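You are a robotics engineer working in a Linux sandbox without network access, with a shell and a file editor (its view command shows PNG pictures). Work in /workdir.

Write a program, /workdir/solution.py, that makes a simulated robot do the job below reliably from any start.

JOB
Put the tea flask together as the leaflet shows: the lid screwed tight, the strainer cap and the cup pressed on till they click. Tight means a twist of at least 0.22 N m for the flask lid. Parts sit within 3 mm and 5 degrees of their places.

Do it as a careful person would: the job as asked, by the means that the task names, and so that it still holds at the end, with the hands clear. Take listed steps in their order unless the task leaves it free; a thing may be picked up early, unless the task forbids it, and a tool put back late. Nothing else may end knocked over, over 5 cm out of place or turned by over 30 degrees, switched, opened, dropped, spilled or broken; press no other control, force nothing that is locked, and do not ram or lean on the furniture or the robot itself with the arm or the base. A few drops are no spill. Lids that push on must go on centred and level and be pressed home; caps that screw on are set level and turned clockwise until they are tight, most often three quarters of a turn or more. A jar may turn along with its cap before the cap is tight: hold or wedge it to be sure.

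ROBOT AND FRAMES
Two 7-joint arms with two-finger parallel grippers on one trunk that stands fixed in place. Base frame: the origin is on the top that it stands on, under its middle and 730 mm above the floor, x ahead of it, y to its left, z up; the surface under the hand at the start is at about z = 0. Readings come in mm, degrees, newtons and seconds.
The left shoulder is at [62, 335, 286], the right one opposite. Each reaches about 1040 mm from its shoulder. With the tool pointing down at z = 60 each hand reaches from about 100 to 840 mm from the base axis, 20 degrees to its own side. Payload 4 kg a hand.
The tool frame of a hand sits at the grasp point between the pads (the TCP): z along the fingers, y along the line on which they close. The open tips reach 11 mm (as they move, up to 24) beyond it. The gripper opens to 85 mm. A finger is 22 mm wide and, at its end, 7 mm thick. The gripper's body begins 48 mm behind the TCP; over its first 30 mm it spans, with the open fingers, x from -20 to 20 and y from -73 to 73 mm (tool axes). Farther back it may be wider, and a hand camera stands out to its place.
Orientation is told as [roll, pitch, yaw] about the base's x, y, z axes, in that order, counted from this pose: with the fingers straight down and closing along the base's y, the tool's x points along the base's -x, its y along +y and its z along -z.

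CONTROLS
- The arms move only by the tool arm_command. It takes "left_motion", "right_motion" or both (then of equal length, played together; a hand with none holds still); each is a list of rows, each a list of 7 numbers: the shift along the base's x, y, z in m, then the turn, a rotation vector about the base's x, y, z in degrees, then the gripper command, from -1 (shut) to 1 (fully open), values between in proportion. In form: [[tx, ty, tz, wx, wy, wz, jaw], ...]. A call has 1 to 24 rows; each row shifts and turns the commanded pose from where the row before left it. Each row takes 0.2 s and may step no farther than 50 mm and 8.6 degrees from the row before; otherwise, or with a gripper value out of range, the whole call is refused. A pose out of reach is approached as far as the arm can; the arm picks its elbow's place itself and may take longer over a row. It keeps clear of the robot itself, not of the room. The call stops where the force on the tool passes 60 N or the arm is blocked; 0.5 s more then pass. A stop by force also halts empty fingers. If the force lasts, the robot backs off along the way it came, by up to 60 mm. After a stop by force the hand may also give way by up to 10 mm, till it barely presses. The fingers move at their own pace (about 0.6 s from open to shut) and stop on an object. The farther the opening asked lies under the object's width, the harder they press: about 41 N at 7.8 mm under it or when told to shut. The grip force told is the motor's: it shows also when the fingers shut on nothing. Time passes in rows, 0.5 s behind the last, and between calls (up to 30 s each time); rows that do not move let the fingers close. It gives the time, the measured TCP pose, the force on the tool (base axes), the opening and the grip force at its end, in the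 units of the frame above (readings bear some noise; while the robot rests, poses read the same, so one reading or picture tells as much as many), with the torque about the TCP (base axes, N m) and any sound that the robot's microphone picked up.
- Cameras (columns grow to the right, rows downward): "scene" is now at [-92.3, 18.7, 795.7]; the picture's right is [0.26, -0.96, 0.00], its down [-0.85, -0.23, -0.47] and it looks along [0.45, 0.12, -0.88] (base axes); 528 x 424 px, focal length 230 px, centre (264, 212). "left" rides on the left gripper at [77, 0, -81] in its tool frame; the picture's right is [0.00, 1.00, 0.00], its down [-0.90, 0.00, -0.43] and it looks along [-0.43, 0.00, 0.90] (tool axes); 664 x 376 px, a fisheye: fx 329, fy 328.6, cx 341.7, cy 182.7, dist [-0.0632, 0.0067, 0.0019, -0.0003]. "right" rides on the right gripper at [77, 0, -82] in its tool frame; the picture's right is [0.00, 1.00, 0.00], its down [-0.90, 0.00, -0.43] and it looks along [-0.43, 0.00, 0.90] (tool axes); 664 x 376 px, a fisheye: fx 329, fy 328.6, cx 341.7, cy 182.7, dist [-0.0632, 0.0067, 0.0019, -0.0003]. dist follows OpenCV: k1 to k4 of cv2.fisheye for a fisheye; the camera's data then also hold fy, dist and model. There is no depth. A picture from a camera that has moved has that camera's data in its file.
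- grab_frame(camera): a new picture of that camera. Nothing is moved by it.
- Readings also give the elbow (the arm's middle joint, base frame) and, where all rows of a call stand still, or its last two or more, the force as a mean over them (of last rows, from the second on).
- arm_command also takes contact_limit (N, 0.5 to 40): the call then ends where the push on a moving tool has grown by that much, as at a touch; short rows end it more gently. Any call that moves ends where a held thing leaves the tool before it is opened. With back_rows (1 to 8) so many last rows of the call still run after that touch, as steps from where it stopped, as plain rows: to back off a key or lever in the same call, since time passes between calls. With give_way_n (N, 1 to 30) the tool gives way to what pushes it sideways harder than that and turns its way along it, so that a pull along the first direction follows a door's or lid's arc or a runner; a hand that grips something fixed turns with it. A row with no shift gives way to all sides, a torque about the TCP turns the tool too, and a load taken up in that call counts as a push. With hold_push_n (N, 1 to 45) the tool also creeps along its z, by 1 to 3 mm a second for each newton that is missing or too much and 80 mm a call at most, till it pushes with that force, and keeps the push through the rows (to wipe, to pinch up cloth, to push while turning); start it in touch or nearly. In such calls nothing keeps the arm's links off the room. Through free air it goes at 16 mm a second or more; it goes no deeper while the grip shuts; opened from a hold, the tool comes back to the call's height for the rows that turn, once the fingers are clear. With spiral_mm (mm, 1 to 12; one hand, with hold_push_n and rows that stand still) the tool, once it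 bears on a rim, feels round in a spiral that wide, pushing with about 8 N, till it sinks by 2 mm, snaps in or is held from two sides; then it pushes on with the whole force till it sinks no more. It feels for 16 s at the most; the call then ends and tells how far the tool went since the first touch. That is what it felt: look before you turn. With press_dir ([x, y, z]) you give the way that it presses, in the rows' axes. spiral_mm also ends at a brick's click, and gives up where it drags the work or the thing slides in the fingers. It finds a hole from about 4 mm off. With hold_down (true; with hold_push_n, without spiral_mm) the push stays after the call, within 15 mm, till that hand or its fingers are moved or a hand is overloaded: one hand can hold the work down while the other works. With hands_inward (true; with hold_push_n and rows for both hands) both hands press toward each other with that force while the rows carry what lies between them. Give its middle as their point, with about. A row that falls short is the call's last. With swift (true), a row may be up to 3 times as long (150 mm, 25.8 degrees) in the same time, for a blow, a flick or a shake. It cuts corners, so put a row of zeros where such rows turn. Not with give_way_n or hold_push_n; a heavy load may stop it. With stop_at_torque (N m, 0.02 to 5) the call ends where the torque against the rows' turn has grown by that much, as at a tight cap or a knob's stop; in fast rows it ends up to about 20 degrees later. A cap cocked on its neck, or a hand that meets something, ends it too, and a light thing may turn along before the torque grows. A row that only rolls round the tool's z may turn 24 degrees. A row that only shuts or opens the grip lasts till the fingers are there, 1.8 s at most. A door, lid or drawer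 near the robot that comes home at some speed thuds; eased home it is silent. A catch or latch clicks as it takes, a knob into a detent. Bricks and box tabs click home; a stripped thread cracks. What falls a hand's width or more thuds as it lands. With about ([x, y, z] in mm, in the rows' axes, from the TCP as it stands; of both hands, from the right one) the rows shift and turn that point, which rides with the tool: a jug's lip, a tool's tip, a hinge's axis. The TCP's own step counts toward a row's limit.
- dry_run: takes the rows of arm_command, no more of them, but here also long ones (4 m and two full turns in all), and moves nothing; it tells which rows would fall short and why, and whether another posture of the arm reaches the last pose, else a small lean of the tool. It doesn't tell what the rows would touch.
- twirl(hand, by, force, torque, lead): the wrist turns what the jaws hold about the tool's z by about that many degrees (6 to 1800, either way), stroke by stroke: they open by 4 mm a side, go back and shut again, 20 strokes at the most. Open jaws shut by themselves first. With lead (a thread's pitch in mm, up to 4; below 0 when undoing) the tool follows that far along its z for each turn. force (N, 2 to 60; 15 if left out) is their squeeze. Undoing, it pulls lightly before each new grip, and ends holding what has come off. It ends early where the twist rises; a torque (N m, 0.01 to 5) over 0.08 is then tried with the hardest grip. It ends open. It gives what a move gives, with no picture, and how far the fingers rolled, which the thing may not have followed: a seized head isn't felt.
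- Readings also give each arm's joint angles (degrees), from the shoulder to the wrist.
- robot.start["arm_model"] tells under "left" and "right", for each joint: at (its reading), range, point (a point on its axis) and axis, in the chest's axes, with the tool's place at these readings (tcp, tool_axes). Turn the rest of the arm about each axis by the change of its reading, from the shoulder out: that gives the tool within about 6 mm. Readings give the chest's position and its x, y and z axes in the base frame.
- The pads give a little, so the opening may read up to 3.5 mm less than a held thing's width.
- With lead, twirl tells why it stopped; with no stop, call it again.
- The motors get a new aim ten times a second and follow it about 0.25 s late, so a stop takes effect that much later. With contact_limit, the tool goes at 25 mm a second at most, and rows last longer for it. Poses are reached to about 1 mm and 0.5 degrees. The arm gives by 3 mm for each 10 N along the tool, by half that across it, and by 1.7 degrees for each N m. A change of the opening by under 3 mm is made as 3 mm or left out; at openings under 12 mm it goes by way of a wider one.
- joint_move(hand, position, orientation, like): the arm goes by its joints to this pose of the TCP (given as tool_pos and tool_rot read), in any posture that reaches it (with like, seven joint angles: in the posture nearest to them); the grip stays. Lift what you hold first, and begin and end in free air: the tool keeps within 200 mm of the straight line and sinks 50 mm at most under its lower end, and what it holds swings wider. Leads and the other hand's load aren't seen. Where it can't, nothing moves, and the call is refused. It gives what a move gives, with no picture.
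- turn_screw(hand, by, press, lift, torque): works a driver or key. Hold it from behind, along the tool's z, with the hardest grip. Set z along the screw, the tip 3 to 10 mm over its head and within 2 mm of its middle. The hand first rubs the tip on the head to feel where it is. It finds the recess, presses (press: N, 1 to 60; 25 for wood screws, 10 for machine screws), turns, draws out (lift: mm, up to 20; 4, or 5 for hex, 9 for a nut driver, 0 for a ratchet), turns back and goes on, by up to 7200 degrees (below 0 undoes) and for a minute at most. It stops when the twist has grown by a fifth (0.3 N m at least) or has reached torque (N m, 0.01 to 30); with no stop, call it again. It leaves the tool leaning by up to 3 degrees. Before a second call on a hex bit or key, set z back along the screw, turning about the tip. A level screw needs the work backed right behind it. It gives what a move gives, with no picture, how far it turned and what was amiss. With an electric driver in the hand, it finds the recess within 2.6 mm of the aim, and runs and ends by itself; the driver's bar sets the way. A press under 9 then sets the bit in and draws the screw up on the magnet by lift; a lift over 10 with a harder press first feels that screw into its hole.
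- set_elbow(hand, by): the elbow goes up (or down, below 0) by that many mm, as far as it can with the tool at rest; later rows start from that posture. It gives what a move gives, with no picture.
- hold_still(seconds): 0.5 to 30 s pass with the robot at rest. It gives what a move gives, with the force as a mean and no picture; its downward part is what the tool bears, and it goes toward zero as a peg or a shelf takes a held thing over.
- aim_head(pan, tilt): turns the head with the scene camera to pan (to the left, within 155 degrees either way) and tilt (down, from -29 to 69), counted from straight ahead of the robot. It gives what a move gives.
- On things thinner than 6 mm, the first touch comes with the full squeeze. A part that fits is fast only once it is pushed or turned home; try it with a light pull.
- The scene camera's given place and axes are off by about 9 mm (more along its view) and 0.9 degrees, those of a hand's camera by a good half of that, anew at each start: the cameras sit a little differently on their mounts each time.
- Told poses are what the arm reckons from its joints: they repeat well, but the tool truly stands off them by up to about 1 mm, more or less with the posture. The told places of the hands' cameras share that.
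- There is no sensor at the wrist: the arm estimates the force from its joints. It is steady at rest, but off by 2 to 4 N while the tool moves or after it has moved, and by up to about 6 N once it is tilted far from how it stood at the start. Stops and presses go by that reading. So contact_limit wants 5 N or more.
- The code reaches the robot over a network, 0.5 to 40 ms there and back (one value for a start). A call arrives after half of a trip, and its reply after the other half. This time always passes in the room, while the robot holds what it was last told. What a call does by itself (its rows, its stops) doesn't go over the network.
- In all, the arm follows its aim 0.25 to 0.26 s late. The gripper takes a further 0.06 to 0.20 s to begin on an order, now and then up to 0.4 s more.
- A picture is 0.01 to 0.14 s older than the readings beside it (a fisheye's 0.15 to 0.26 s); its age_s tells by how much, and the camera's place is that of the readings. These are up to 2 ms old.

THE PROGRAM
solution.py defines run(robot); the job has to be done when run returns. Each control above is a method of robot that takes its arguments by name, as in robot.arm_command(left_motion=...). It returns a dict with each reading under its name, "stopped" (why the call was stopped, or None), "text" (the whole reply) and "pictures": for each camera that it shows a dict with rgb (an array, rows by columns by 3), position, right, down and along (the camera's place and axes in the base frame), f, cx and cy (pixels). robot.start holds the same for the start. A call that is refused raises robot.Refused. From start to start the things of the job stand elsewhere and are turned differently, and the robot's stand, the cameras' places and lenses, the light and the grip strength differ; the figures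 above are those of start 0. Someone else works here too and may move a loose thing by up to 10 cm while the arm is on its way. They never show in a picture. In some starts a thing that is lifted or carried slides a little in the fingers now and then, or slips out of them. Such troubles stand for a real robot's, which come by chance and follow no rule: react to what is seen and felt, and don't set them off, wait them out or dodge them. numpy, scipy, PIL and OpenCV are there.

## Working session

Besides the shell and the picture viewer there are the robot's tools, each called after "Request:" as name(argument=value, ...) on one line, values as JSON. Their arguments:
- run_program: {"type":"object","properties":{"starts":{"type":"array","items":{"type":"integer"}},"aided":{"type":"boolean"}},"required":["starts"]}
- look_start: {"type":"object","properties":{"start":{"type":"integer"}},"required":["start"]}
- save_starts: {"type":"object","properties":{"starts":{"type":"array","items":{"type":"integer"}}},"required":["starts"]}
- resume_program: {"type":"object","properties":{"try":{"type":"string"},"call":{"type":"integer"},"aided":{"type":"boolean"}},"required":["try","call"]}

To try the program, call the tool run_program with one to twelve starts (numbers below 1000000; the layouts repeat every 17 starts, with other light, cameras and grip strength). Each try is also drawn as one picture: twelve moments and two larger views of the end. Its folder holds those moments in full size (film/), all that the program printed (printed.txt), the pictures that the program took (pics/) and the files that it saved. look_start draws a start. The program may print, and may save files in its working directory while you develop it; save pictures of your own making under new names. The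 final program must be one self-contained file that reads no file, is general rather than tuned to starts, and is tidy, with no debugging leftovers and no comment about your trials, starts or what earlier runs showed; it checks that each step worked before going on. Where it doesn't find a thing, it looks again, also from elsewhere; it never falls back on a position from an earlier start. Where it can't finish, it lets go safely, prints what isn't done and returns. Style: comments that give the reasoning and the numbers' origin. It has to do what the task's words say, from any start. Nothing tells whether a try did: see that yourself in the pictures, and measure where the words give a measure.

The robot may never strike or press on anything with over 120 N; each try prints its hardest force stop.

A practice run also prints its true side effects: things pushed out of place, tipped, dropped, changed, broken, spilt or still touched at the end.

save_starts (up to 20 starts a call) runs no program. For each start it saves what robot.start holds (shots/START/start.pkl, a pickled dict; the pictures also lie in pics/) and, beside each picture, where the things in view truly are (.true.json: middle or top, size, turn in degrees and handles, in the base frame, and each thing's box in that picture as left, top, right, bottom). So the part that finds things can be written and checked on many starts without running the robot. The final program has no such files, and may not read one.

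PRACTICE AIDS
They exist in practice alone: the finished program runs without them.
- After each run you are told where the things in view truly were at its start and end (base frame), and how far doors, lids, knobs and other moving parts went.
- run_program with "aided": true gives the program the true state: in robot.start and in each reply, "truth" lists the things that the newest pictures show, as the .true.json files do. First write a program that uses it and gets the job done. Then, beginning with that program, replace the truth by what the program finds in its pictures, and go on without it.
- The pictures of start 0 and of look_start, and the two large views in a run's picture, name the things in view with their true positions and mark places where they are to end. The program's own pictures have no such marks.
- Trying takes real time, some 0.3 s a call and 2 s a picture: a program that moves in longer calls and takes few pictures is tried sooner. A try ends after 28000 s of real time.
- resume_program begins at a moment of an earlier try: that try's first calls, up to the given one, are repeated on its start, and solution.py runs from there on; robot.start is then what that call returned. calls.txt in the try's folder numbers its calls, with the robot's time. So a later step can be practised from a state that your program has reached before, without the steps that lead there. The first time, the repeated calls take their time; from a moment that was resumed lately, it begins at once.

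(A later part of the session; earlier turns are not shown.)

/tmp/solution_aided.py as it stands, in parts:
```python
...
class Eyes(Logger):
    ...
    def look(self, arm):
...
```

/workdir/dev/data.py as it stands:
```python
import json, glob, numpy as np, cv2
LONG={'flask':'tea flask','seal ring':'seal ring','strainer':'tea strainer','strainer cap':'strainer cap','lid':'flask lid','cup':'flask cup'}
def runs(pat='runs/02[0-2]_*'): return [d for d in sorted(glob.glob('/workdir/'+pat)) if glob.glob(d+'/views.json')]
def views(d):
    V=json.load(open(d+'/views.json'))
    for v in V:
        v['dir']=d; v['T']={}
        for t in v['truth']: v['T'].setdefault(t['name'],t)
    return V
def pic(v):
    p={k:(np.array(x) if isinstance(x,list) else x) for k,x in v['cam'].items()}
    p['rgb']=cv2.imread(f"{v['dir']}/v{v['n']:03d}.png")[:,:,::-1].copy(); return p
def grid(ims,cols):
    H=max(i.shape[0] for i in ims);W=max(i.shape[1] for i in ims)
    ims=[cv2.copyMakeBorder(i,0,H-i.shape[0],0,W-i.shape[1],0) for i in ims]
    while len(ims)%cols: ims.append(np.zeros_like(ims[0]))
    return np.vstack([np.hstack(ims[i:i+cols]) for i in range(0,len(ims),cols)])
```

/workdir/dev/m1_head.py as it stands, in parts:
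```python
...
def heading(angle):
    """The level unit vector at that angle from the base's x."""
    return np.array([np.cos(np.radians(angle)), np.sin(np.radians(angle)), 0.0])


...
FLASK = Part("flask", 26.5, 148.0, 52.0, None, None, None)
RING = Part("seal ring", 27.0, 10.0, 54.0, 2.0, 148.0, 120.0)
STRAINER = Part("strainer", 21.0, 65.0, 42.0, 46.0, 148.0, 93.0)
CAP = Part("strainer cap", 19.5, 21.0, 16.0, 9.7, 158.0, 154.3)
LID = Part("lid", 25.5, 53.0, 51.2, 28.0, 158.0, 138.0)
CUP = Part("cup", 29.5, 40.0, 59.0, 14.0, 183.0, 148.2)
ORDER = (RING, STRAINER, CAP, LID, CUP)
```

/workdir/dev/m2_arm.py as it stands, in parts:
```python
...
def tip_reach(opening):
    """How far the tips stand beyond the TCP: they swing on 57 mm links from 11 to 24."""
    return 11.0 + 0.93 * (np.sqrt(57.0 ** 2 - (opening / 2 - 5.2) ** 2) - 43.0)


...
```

View /tmp/m.png

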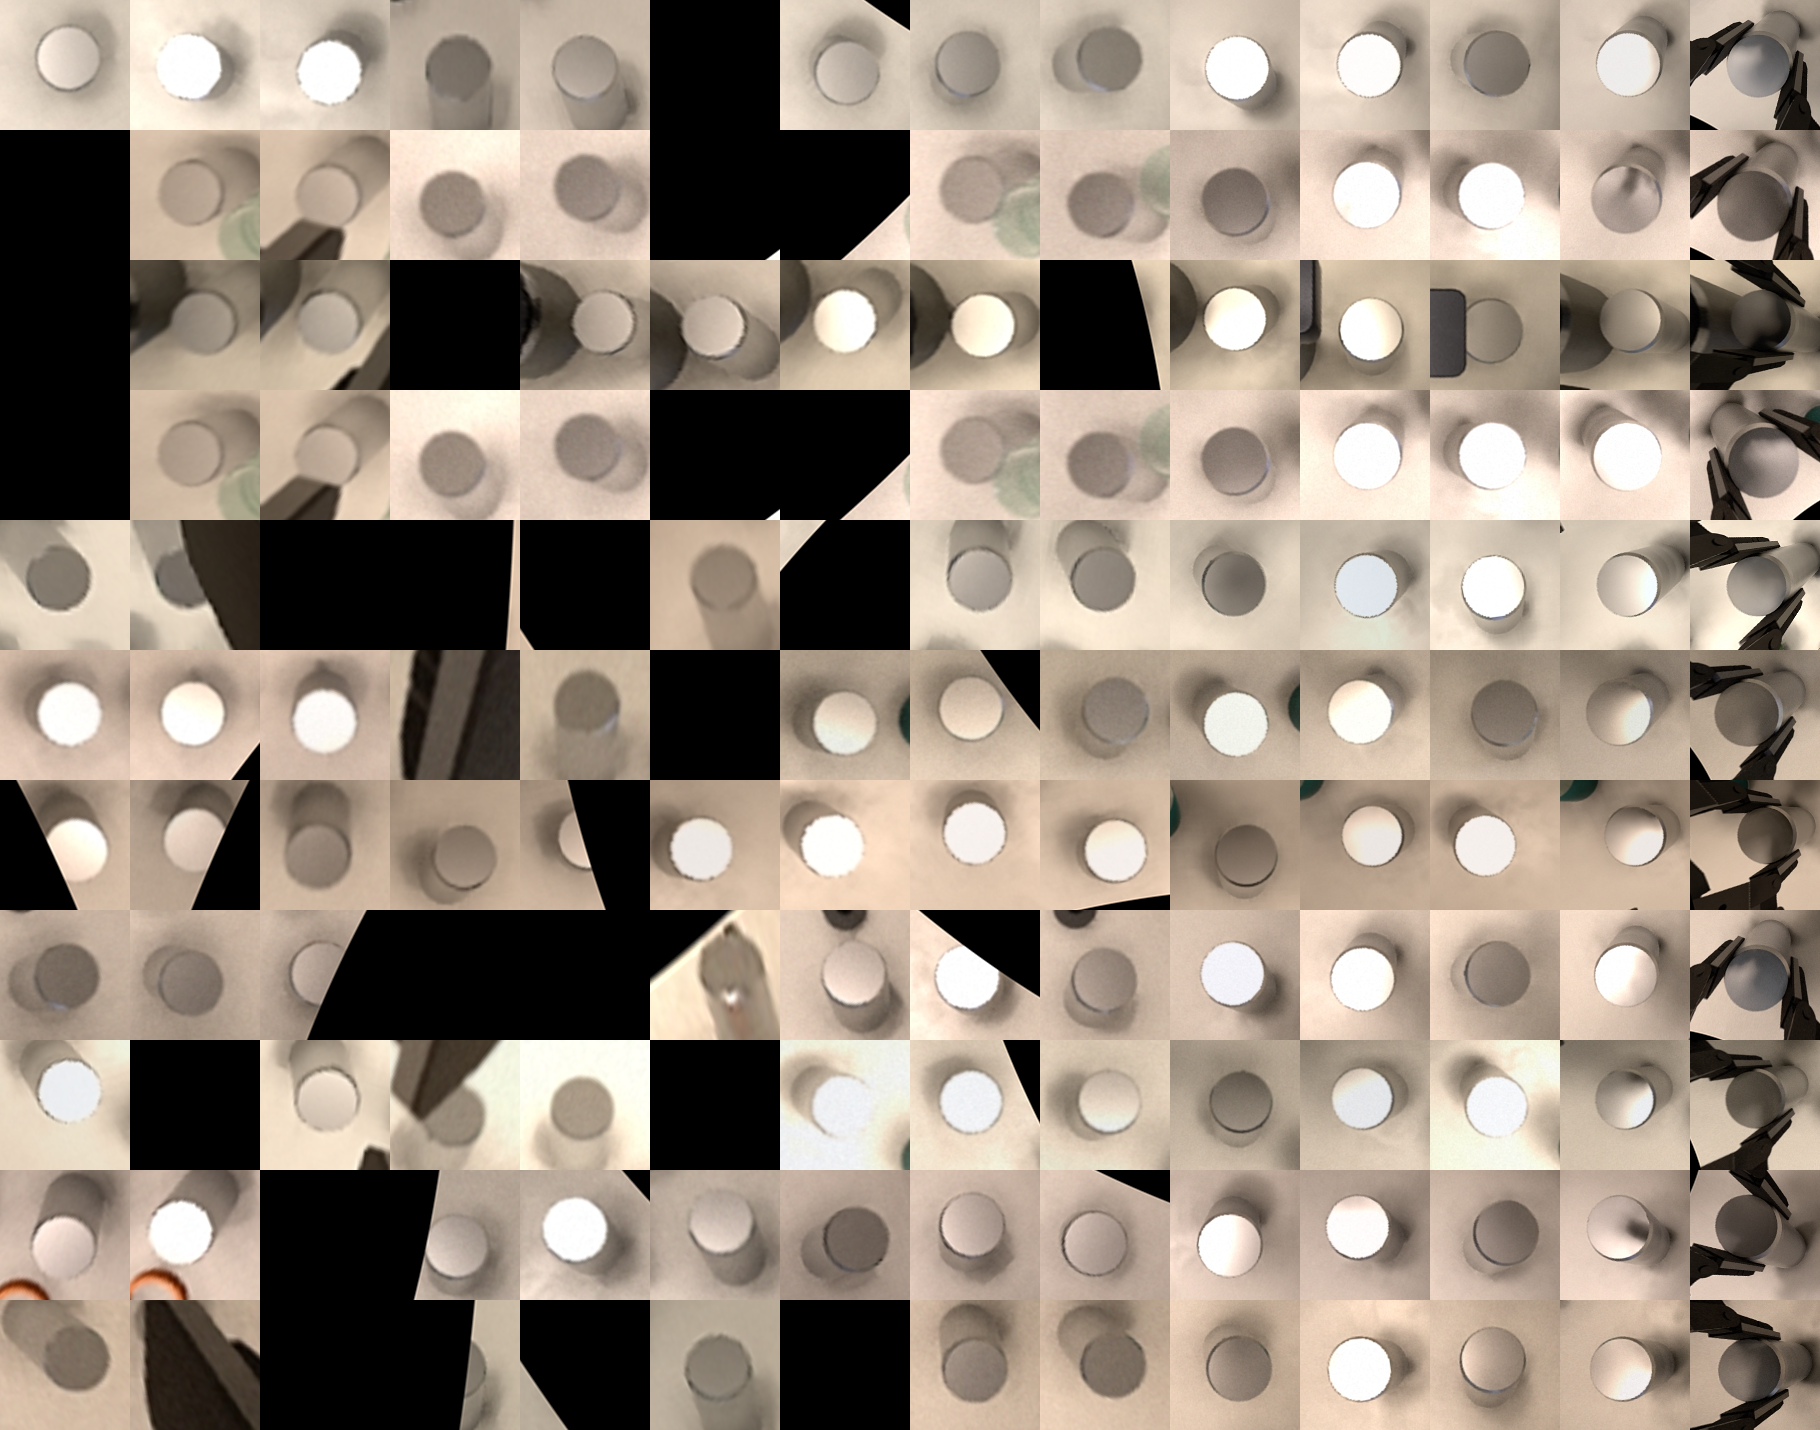

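View /tmp/m2.png

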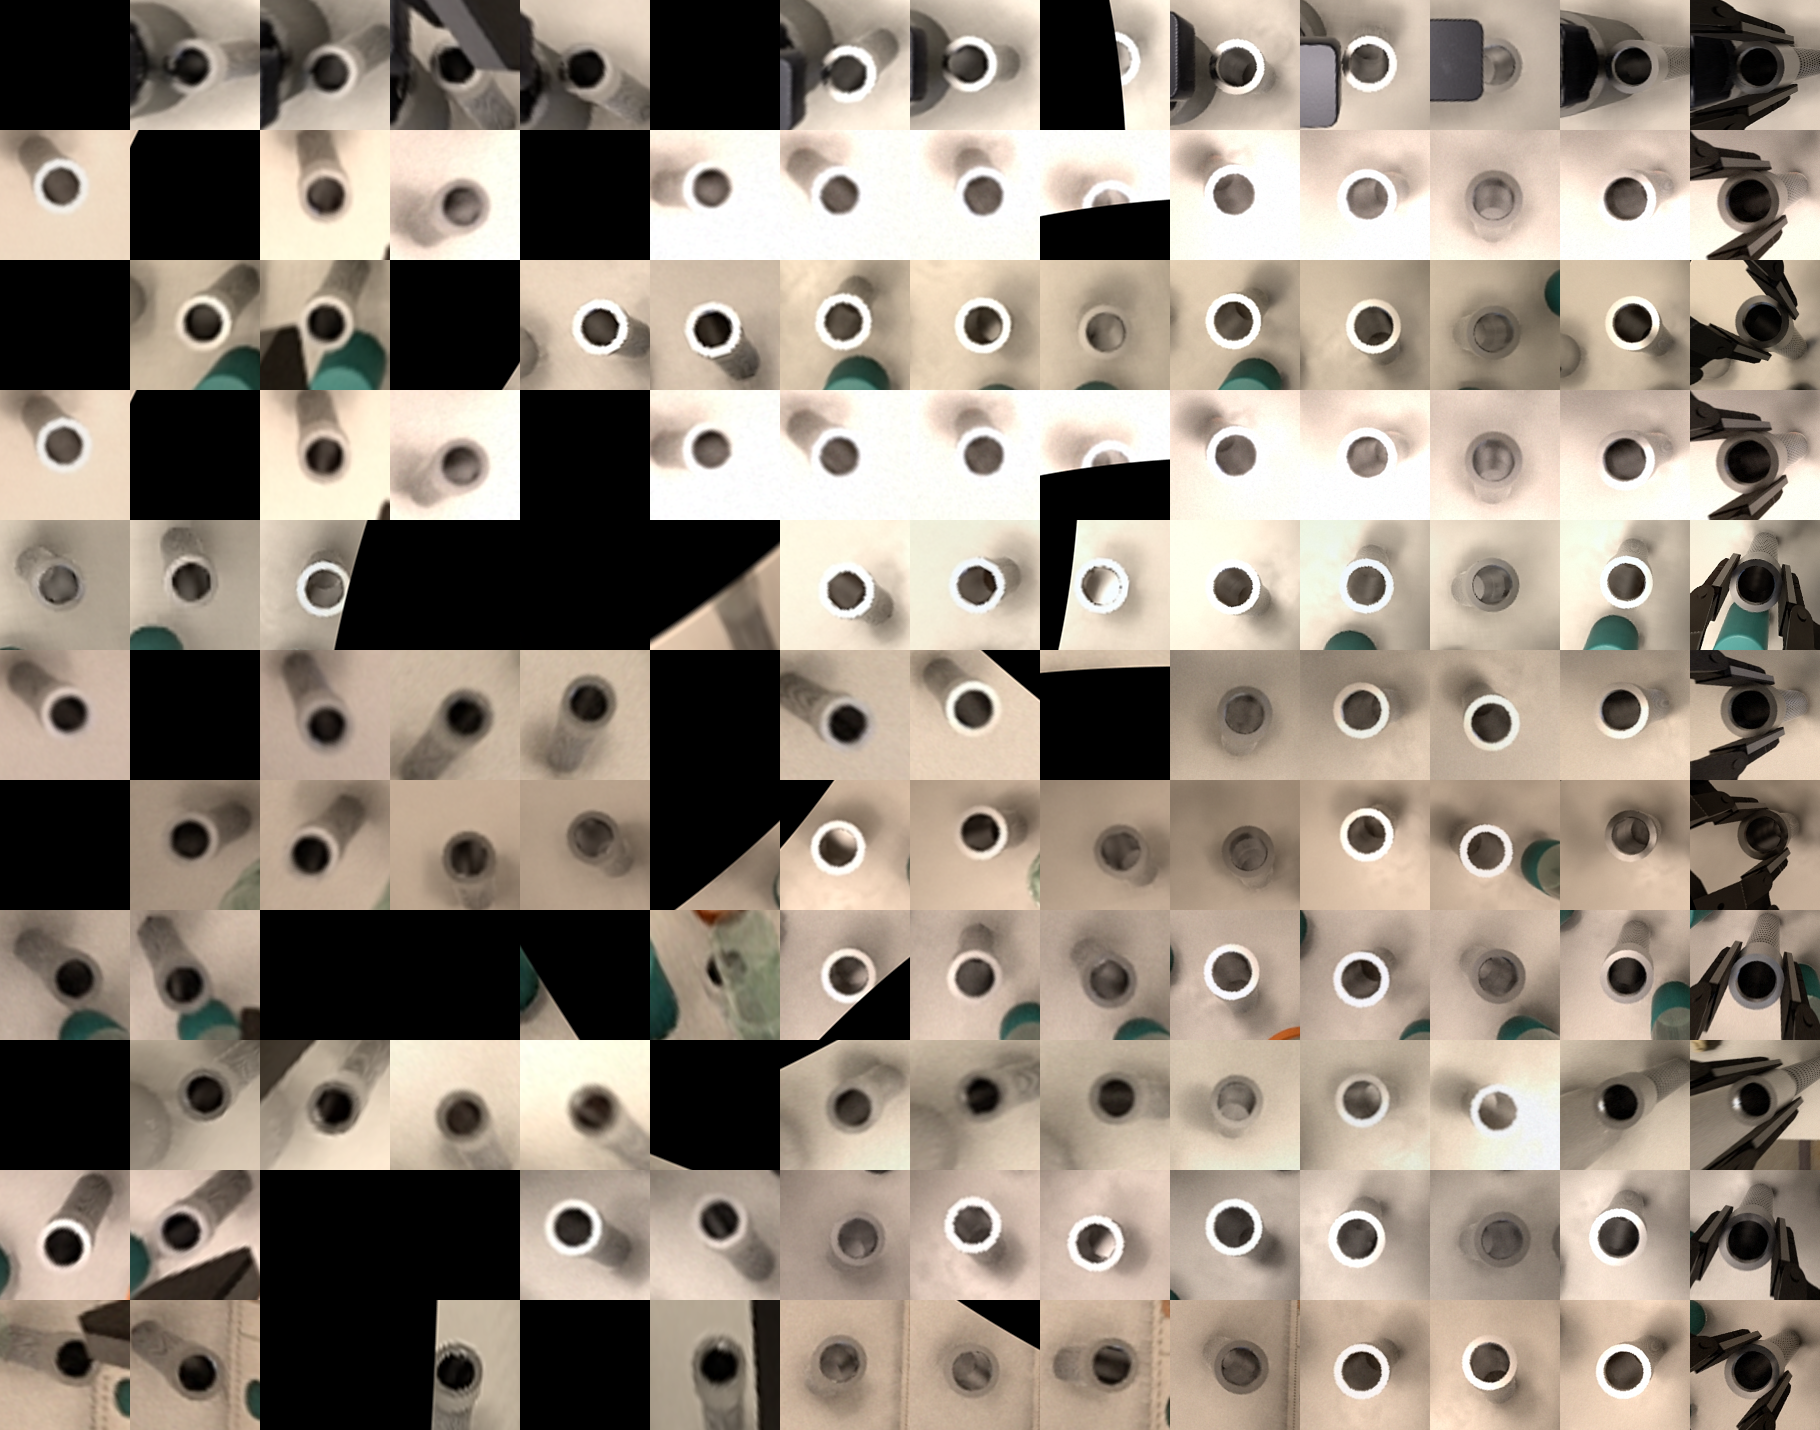

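```bash
cd /workdir && cat > /tmp/g.py <<'E'
import sys; sys.path.insert(0,'/workdir/dev')
from data import *
ims=[]
for d in ['runs/022_start18','runs/021_start4','runs/022_start30']:
    V=views('/workdir/'+d)
    for n in (11,13,20,23,33,59):
        im=pic(V[n])['rgb'][70:250,280:400,::-1]
        ims.append(cv2.resize(im,None,fx=2.6,fy=2.6,interpolation=cv2.INTER_CUBIC))
cv2.imwrite('/tmp/m.png',grid(ims,6))
ims=[]
for d in ['runs/022_start18','runs/021_start4','runs/022_start30']:
    V=views('/workdir/'+d)
    for n in (11,13,20,23,33,59):
        im=np.log(pic(V[n])['rgb'][70:250,280:400].astype(np.float32)+10)
        a=im[...,0]-im[...,1]; a=np.clip(128+400*(a-np.median(a[:20])),0,255).astype(np.uint8)
        ims.append(cv2.resize(a,None,fx=2.6,fy=2.6,interpolation=cv2.INTER_CUBIC))
cv2.imwrite('/tmp/m2.png',grid(ims,6))
E
python3 /tmp/g.py
```

```text
(no output)
```

View /tmp/m.png

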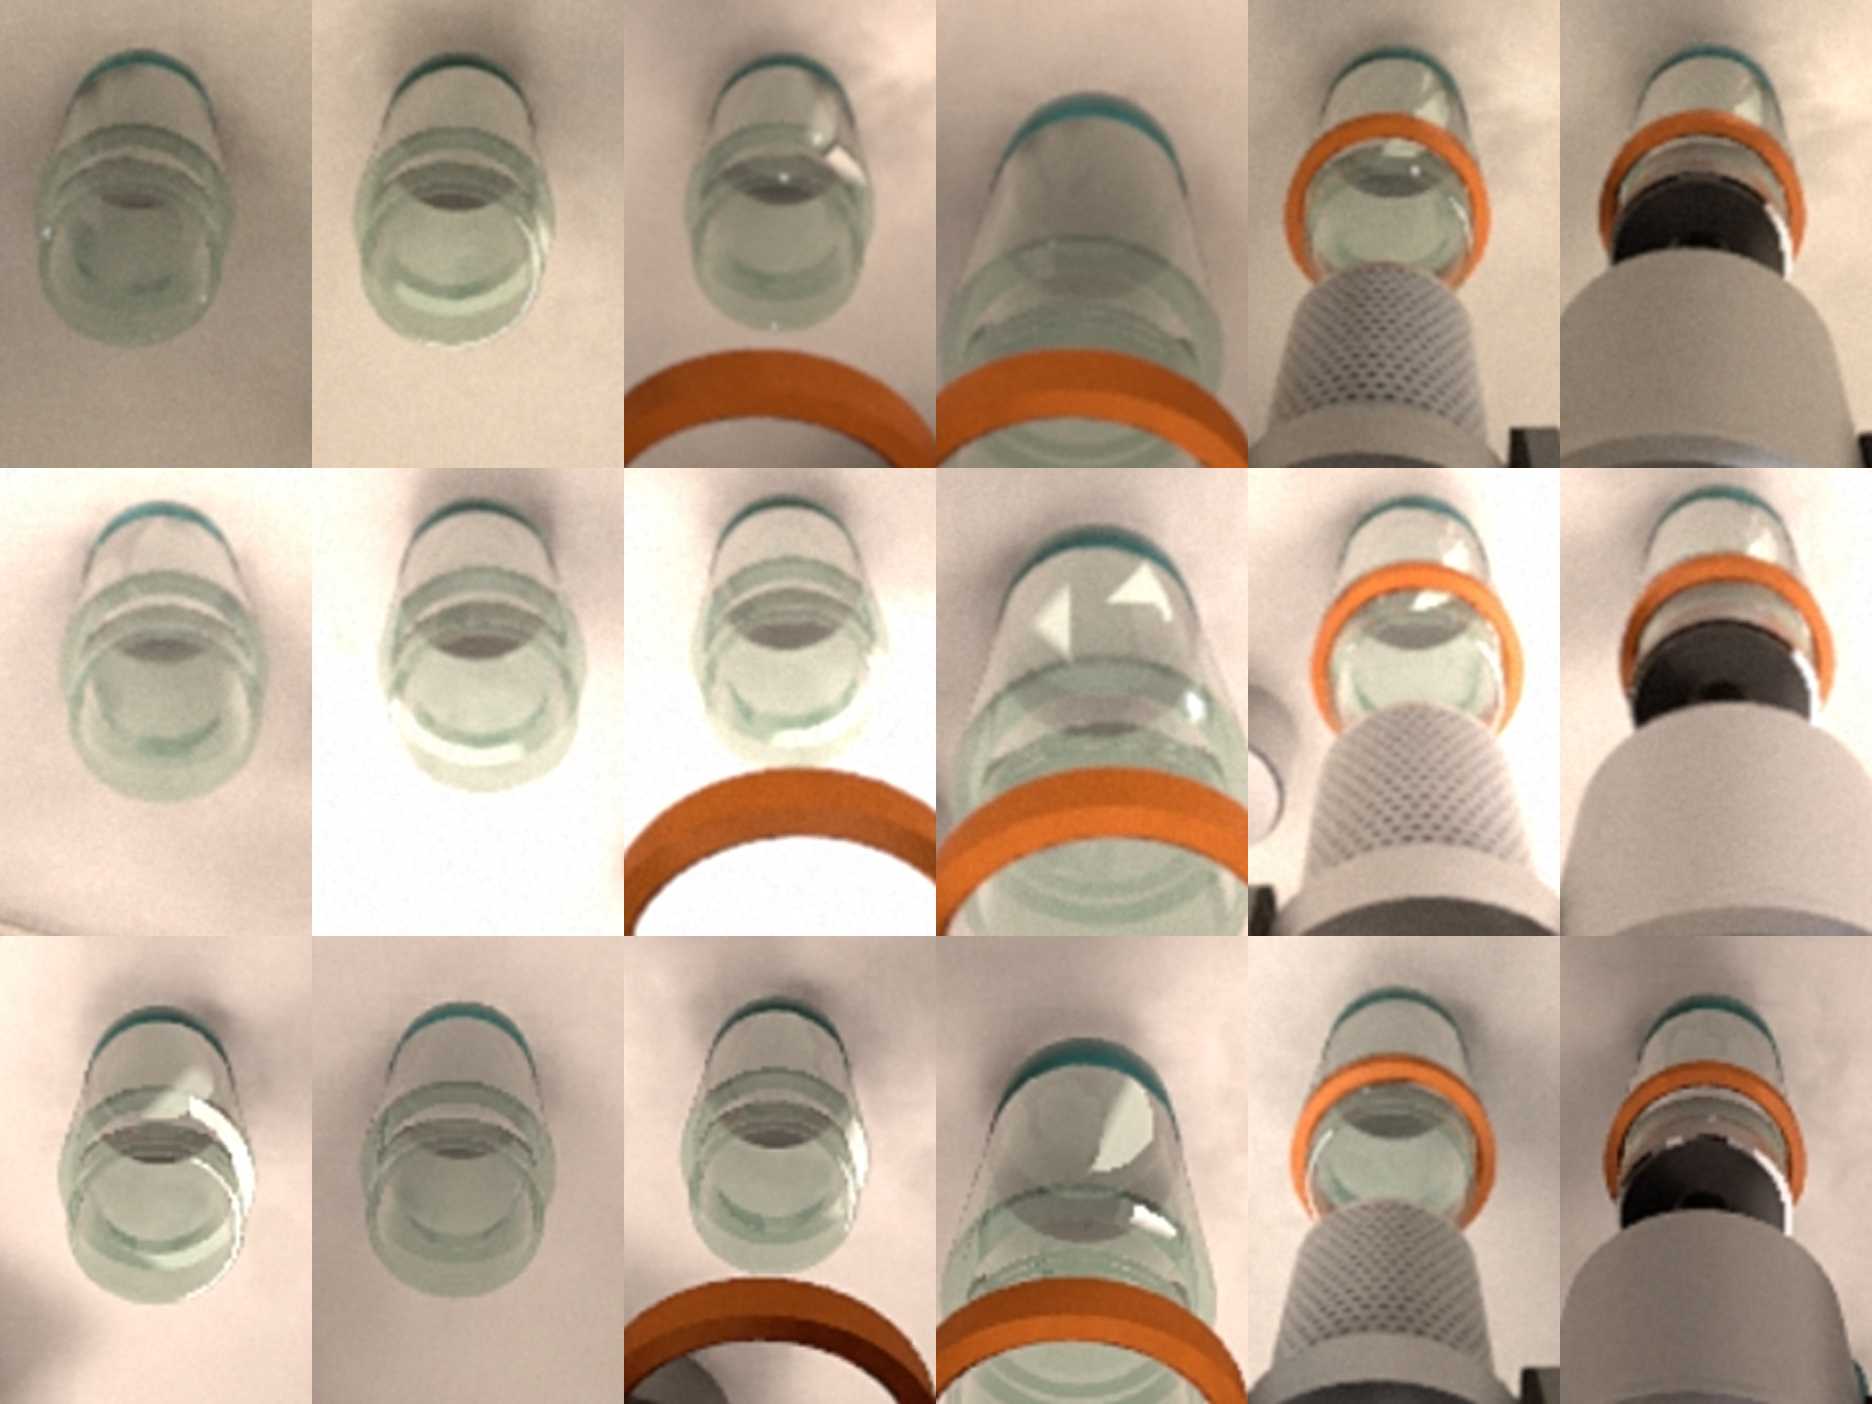

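View /tmp/m2.png

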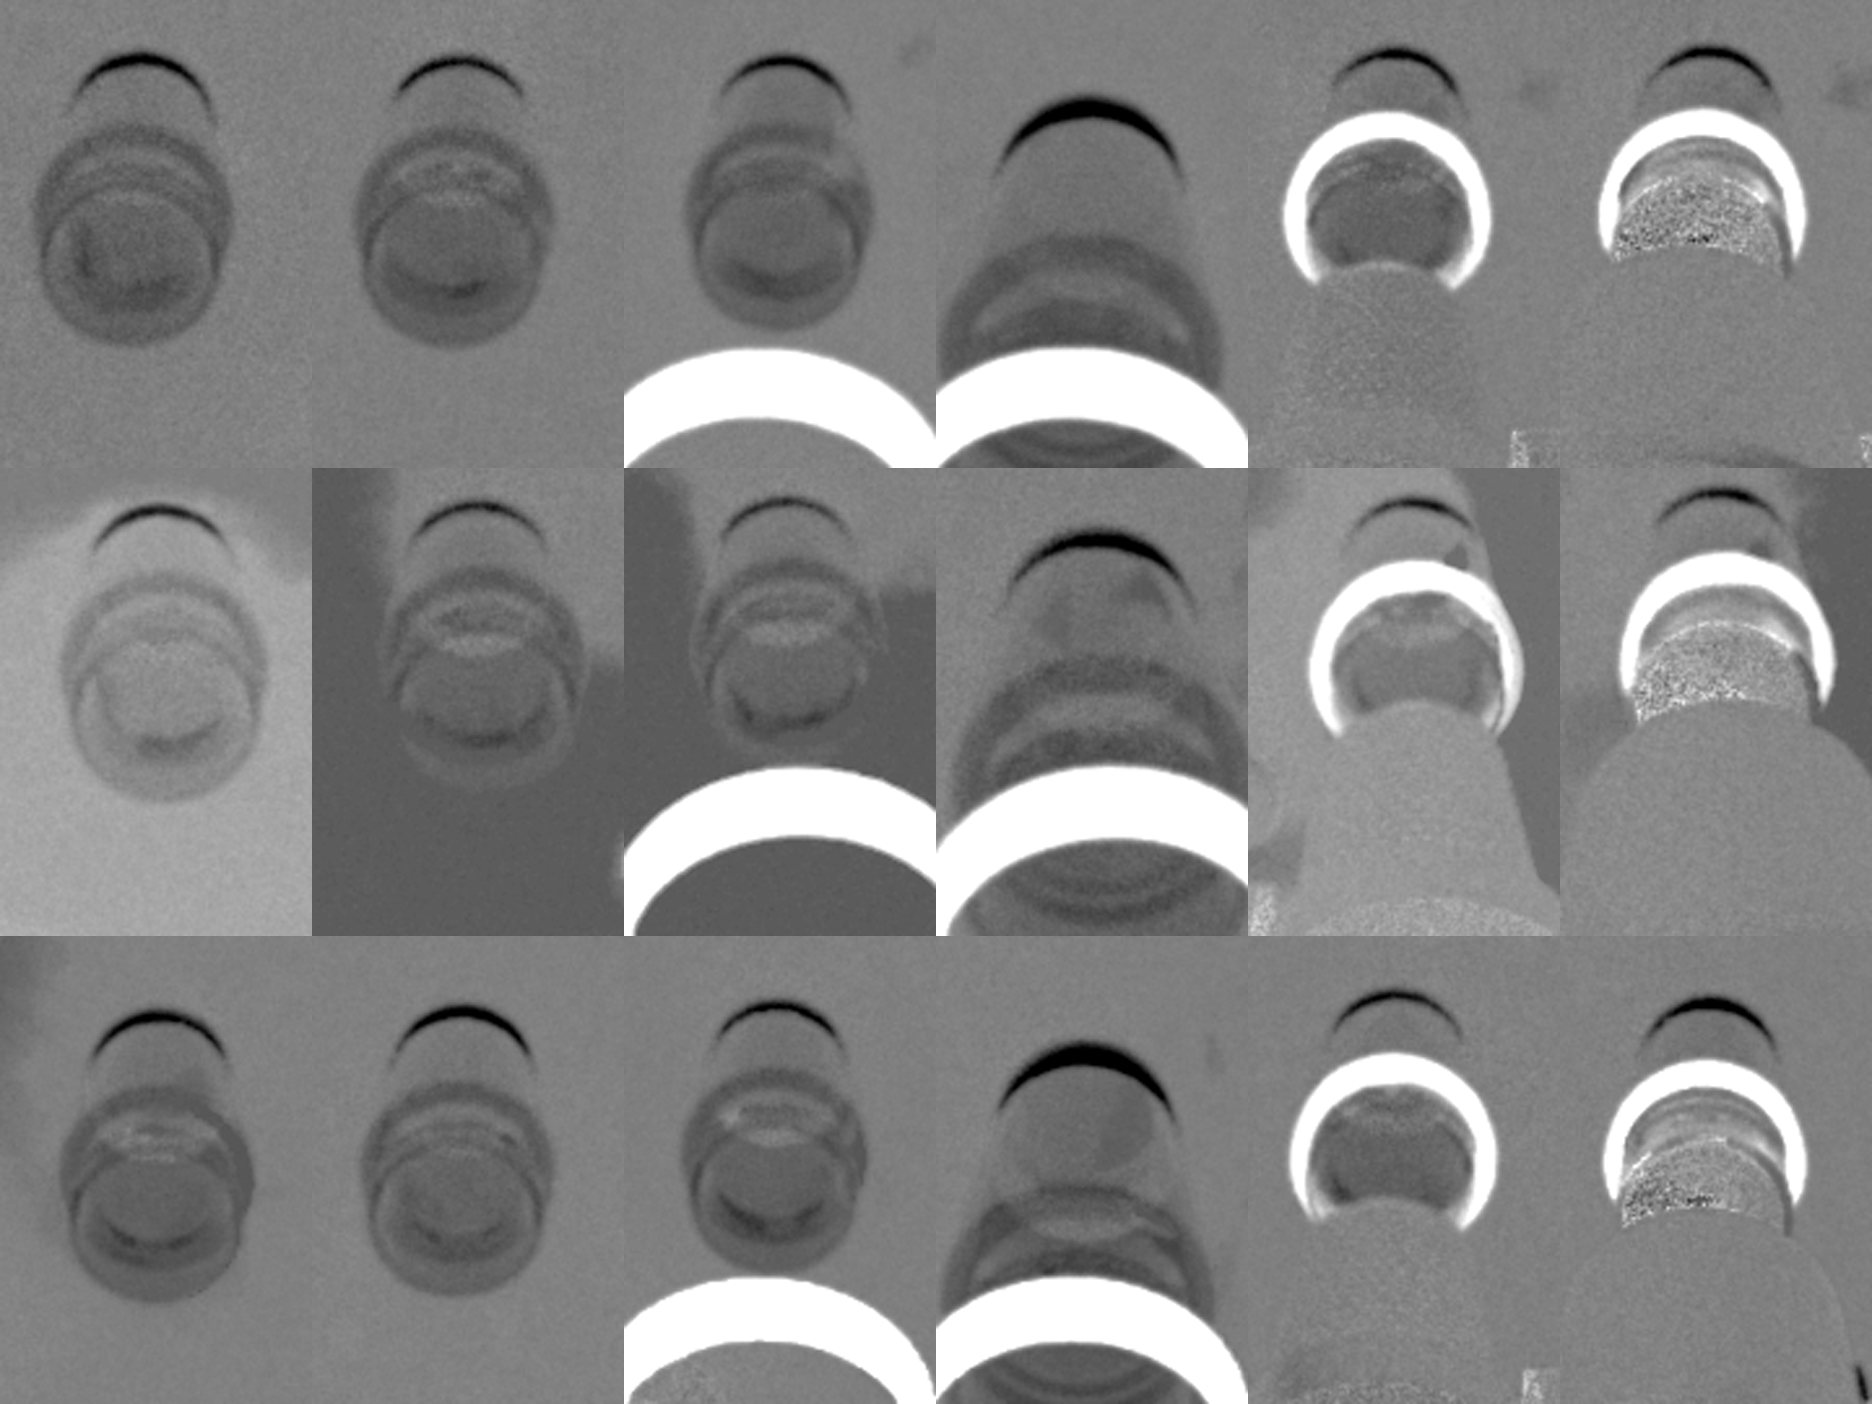

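```bash
cd /workdir && cat > dev/m3_vision.py <<'E'


# ------------------------------------------------------------------------------------------
# Seeing
# ------------------------------------------------------------------------------------------
# Pictures are read in three channels: lightness, red over green, and blue over green. Only
# steps across an edge are used, so a camera's colour cast and brightness drop out.
#   mix:    the step that the edge makes from outside to inside, in these channels
#   signed: whether its sign is known (bare metal is glaring white from one side, grey from another)
#   faint:  the slope per pixel at which it counts half
Look = namedtuple("Look", "mix signed faint")
ORANGE = Look((0.0, 1.0, 0.0), True, 0.05)
NOT_ORANGE = Look((0.0, -1.0, 0.0), True, 0.05)
TEAL = Look((0.0, -1.0, 0.0), True, 0.035)
NOT_TEAL = Look((0.0, 1.0, 0.0), True, 0.035)
GLASS = Look((-0.1, -1.0, 0.0), True, 0.015)
DARK = Look((-1.0, 0.0, 0.0), True, 0.04)
METAL = Look((1.0, 0.0, 0.0), False, 0.02)
# A round wall shows its arc towards the camera at the height near, and the other at far.
Edge = namedtuple("Edge", "radius near far look")
EDGES = {
    FLASK: [Edge(26.5, 0.0, None, TEAL), Edge(26.5, 28.0, None, NOT_TEAL),
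            Edge(26.0, 118.0, None, GLASS), Edge(20.5, None, 148.0, GLASS)],
    RING: [Edge(27.0, 0.0, 10.0, ORANGE), Edge(22.0, 10.0, 0.0, NOT_ORANGE)],
    STRAINER: [Edge(15.0, 65.0, 65.0, DARK), Edge(21.0, 65.0, 65.0, METAL), Edge(17.0, 0.0, None, METAL)],
    CAP: [Edge(19.5, 5.0, 8.2, DARK), Edge(8.0, 21.0, 21.0, METAL)],
    LID: [Edge(24.5, 53.0, 53.0, METAL), Edge(25.5, 0.0, None, METAL)],
    CUP: [Edge(29.5, 0.0, 39.0, TEAL)],
}


class Mount:
    """How a hand's camera truly sits: a shift and a turn off its told place, in its own axes."""

    def __init__(self):
        self.error = np.zeros(6)
        self.weight = np.diag([5.0 ** -2] * 3 + [np.radians(0.5) ** -2] * 3)    # the stated errors


class View:
    """One picture of a hand's camera."""

    def __init__(self, picture, mount, hidden):
        """Hidden lists the corners of the convex things that ride on the hand."""
        self.lens, self.mount = picture, mount
        self.told = np.column_stack([picture["right"], picture["down"], picture["along"]])
        colours = cv2.GaussianBlur(picture["rgb"].astype(np.float32), (0, 0), 0.7)
        red, green, blue = np.moveaxis(np.log(colours + 30.0), -1, 0)   # the 30 damps dark grain
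        self.channels = np.dstack([(red + green + blue) / 3, red - green, blue - green])
        rows, columns = np.indices(red.shape)
        self.free = (np.hypot(columns - picture["cx"], rows - picture["cy"]) < 315).astype(np.uint8)
        self.free[:3] = self.free[-3:] = 0
        for corners in hidden:
            cv2.fillConvexPoly(self.free, cv2.convexHull(self.project(corners).astype(np.int32)), 0)

    @property
    def eye(self):
        return self.lens["position"] + self.told @ self.mount.error[:3]

    def project(self, points):
        """Pixels of these points, by OpenCV's fisheye model."""
        axes = self.told @ Rotation.from_rotvec(self.mount.error[3:]).as_matrix()
        x, y, z = np.moveaxis((points - self.eye) @ axes, -1, 0)
        off = np.hypot(x, y) + 1e-9
        angle = np.minimum(np.arctan2(off, z), 1.5)
        scale = angle * np.polyval([*self.lens["dist"][::-1], 1.0], angle * angle) / off
        return np.stack([self.lens["f"] * x * scale + self.lens["cx"],
                         self.lens["fy"] * y * scale + self.lens["cy"]], axis=-1)

    def sample(self, pixels):
        """The channels at a table of pixels, and whether each is in free view."""
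        pixels = pixels.astype(np.float32)
        return (cv2.remap(self.channels, pixels, None, cv2.INTER_LINEAR, borderMode=cv2.BORDER_REPLICATE),
                cv2.remap(self.free, pixels, None, cv2.INTER_NEAREST) > 0)


def finger_corners(opening):
    """Both fingers' pads and links as convex sets of corners, in tool axes."""
    half, tip = opening / 2, tip_reach(opening)
    pad = [(half - 1, tip + 1), (half + 9, tip + 1), (half + 16, tip - 38), (half - 1, tip - 38)]
    link = [(half + 2, tip - 34), (half + 30, tip - 34), (66, -56), (6, -56)]
    return [np.array([(x, side * y, z) for x in (-depth, depth) for y, z in outline])
            for outline, depth in ((pad, 12.0), (link, 19.0)) for side in (-1, 1)]


def outline(edges, foot, axis, eye):
    """Points on the edges as the eye sees them, from the foot; tangents, outward ways, edge numbers."""
    towards = eye - foot - (eye - foot) @ axis * axis
    distance = np.linalg.norm(towards)
    towards, aside = towards / distance, np.cross(axis, towards) / distance
    found = []
    for number, edge in enumerate(edges):
        graze = np.arccos(min(1.0, edge.radius / distance))
        for angle in np.linspace(-np.pi, np.pi, int(2.4 * edge.radius), endpoint=False):
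            height = edge.near if abs(angle) < graze else edge.far
            out = np.cos(angle) * towards + np.sin(angle) * aside
            if height is not None:
                found.append((edge.radius * out + height * axis, np.cross(axis, out), out, [number] * 3))
    points, tangents, outward, numbers = np.moveaxis(np.array(found), 1, 0)
    return points, tangents, outward, numbers[:, 0].astype(int)


def trace(view, edges, foot, axis, reach):
    """Looks for the edges up to reach pixels from where they are expected.

    Returns the points in free view, their normals in the picture, how far out along these each
    edge was found, and how distinct it is, from 0 to 1.
    """
    points, tangents, outward, numbers = outline(edges, foot, axis, view.eye)
    pixels = view.project(foot + points)
    along = view.project(foot + points + tangents) - pixels
    along /= np.linalg.norm(along, axis=1, keepdims=True)
    normals = along[:, ::-1] * [1, -1]
    normals *= np.sign(np.sum(normals * (view.project(foot + points + outward) - pixels), axis=1))[:, None]
    offsets = np.arange(-reach - 1.0, reach + 1.1, 0.5)
    across = pixels[:, None] + offsets[:, None] * normals[:, None]
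    profiles, free = zip(*(view.sample(across + shift * along[:, None]) for shift in (-1.0, 0.0, 1.0)))
    looks = [edges[number].look for number in numbers]
    signal = np.einsum("nok,nk->no", np.mean(profiles, axis=0), [look.mix for look in looks])
    slope = (signal[:, :-2] - signal[:, 2:]) / np.array([[look.faint] for look in looks])
    slope = np.where([[look.signed] for look in looks], np.maximum(slope, 0.0), np.abs(slope))
    before, middle, after = slope[:, :-2], slope[:, 1:-1], slope[:, 2:]
    peaks = np.where((middle > before) & (middle >= after), middle, 0.0)
    best = np.argmax(np.sqrt(peaks) * np.exp(-0.5 * (offsets[2:-2] / reach) ** 2), axis=1)
    pick = np.arange(len(points)), best
    bend = np.minimum(before[pick] - 2 * middle[pick] + after[pick], -1e-6)
    found = offsets[2:-2][best] + np.clip(0.25 * (before[pick] - after[pick]) / bend, -0.25, 0.25)
    seen = free[1][:, len(offsets) // 2]
    return points[seen], normals[seen], found[seen], (peaks[pick] ** 2 / (1 + peaks[pick] ** 2))[seen], numbers[seen]
E
cat > dev/vis.py <<'E'
import sys; sys.path.insert(0,'/workdir/dev')
from data import *
exec(''.join(open('/workdir/dev/'+f).read() for f in ('m1_head.py','m2_arm.py','m3_vision.py')))
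PARTS={p.name:p for p in (FLASK,*ORDER)}
def mkview(v,mount,load=False):
    p,R=np.array(v['tcp']),np.array(v['axes'])
    hidden=[p+c@R.T for c in finger_corners(v['width'])]
    if load and v['load']:
        part=PARTS[v['load'][0]]; f,a=np.array(v['load'][1]),np.array(v['load'][2])
        hidden.append(np.array([p+R@(f+h*a+(part.radius+1)*heading(t)) for h in (-3,part.height) for t in range(0,360,20)]))
    w=View(pic(v),mount,hidden); w.v=v; return w
def truefoot(v,part):
    t=v['T'].get(LONG[part.name]); return None if t is None else np.array([*t['centre'][:2],t['foot_top_z'][0]],float)
E
cat > /tmp/g.py <<'E'
exec(open('/workdir/dev/vis.py').read())
V=views('/workdir/runs/022_start18'); ims=[]
for n in (11,18,30,42,56,70,49,79,36):
    w=mkview(V[n],Mount()); im=w.lens['rgb'][:,:,::-1].copy()
    im=(255*(im/255.)**.6).astype(np.uint8)
    cs,_=cv2.findContours(w.free,cv2.RETR_LIST,cv2.CHAIN_APPROX_NONE); cv2.drawContours(im,cs,-1,(0,255,0),1); ims.append(im)
cv2.imwrite('/tmp/m.png',grid(ims,3))
E
python3 /tmp/g.py
```

```text
(no output)
```

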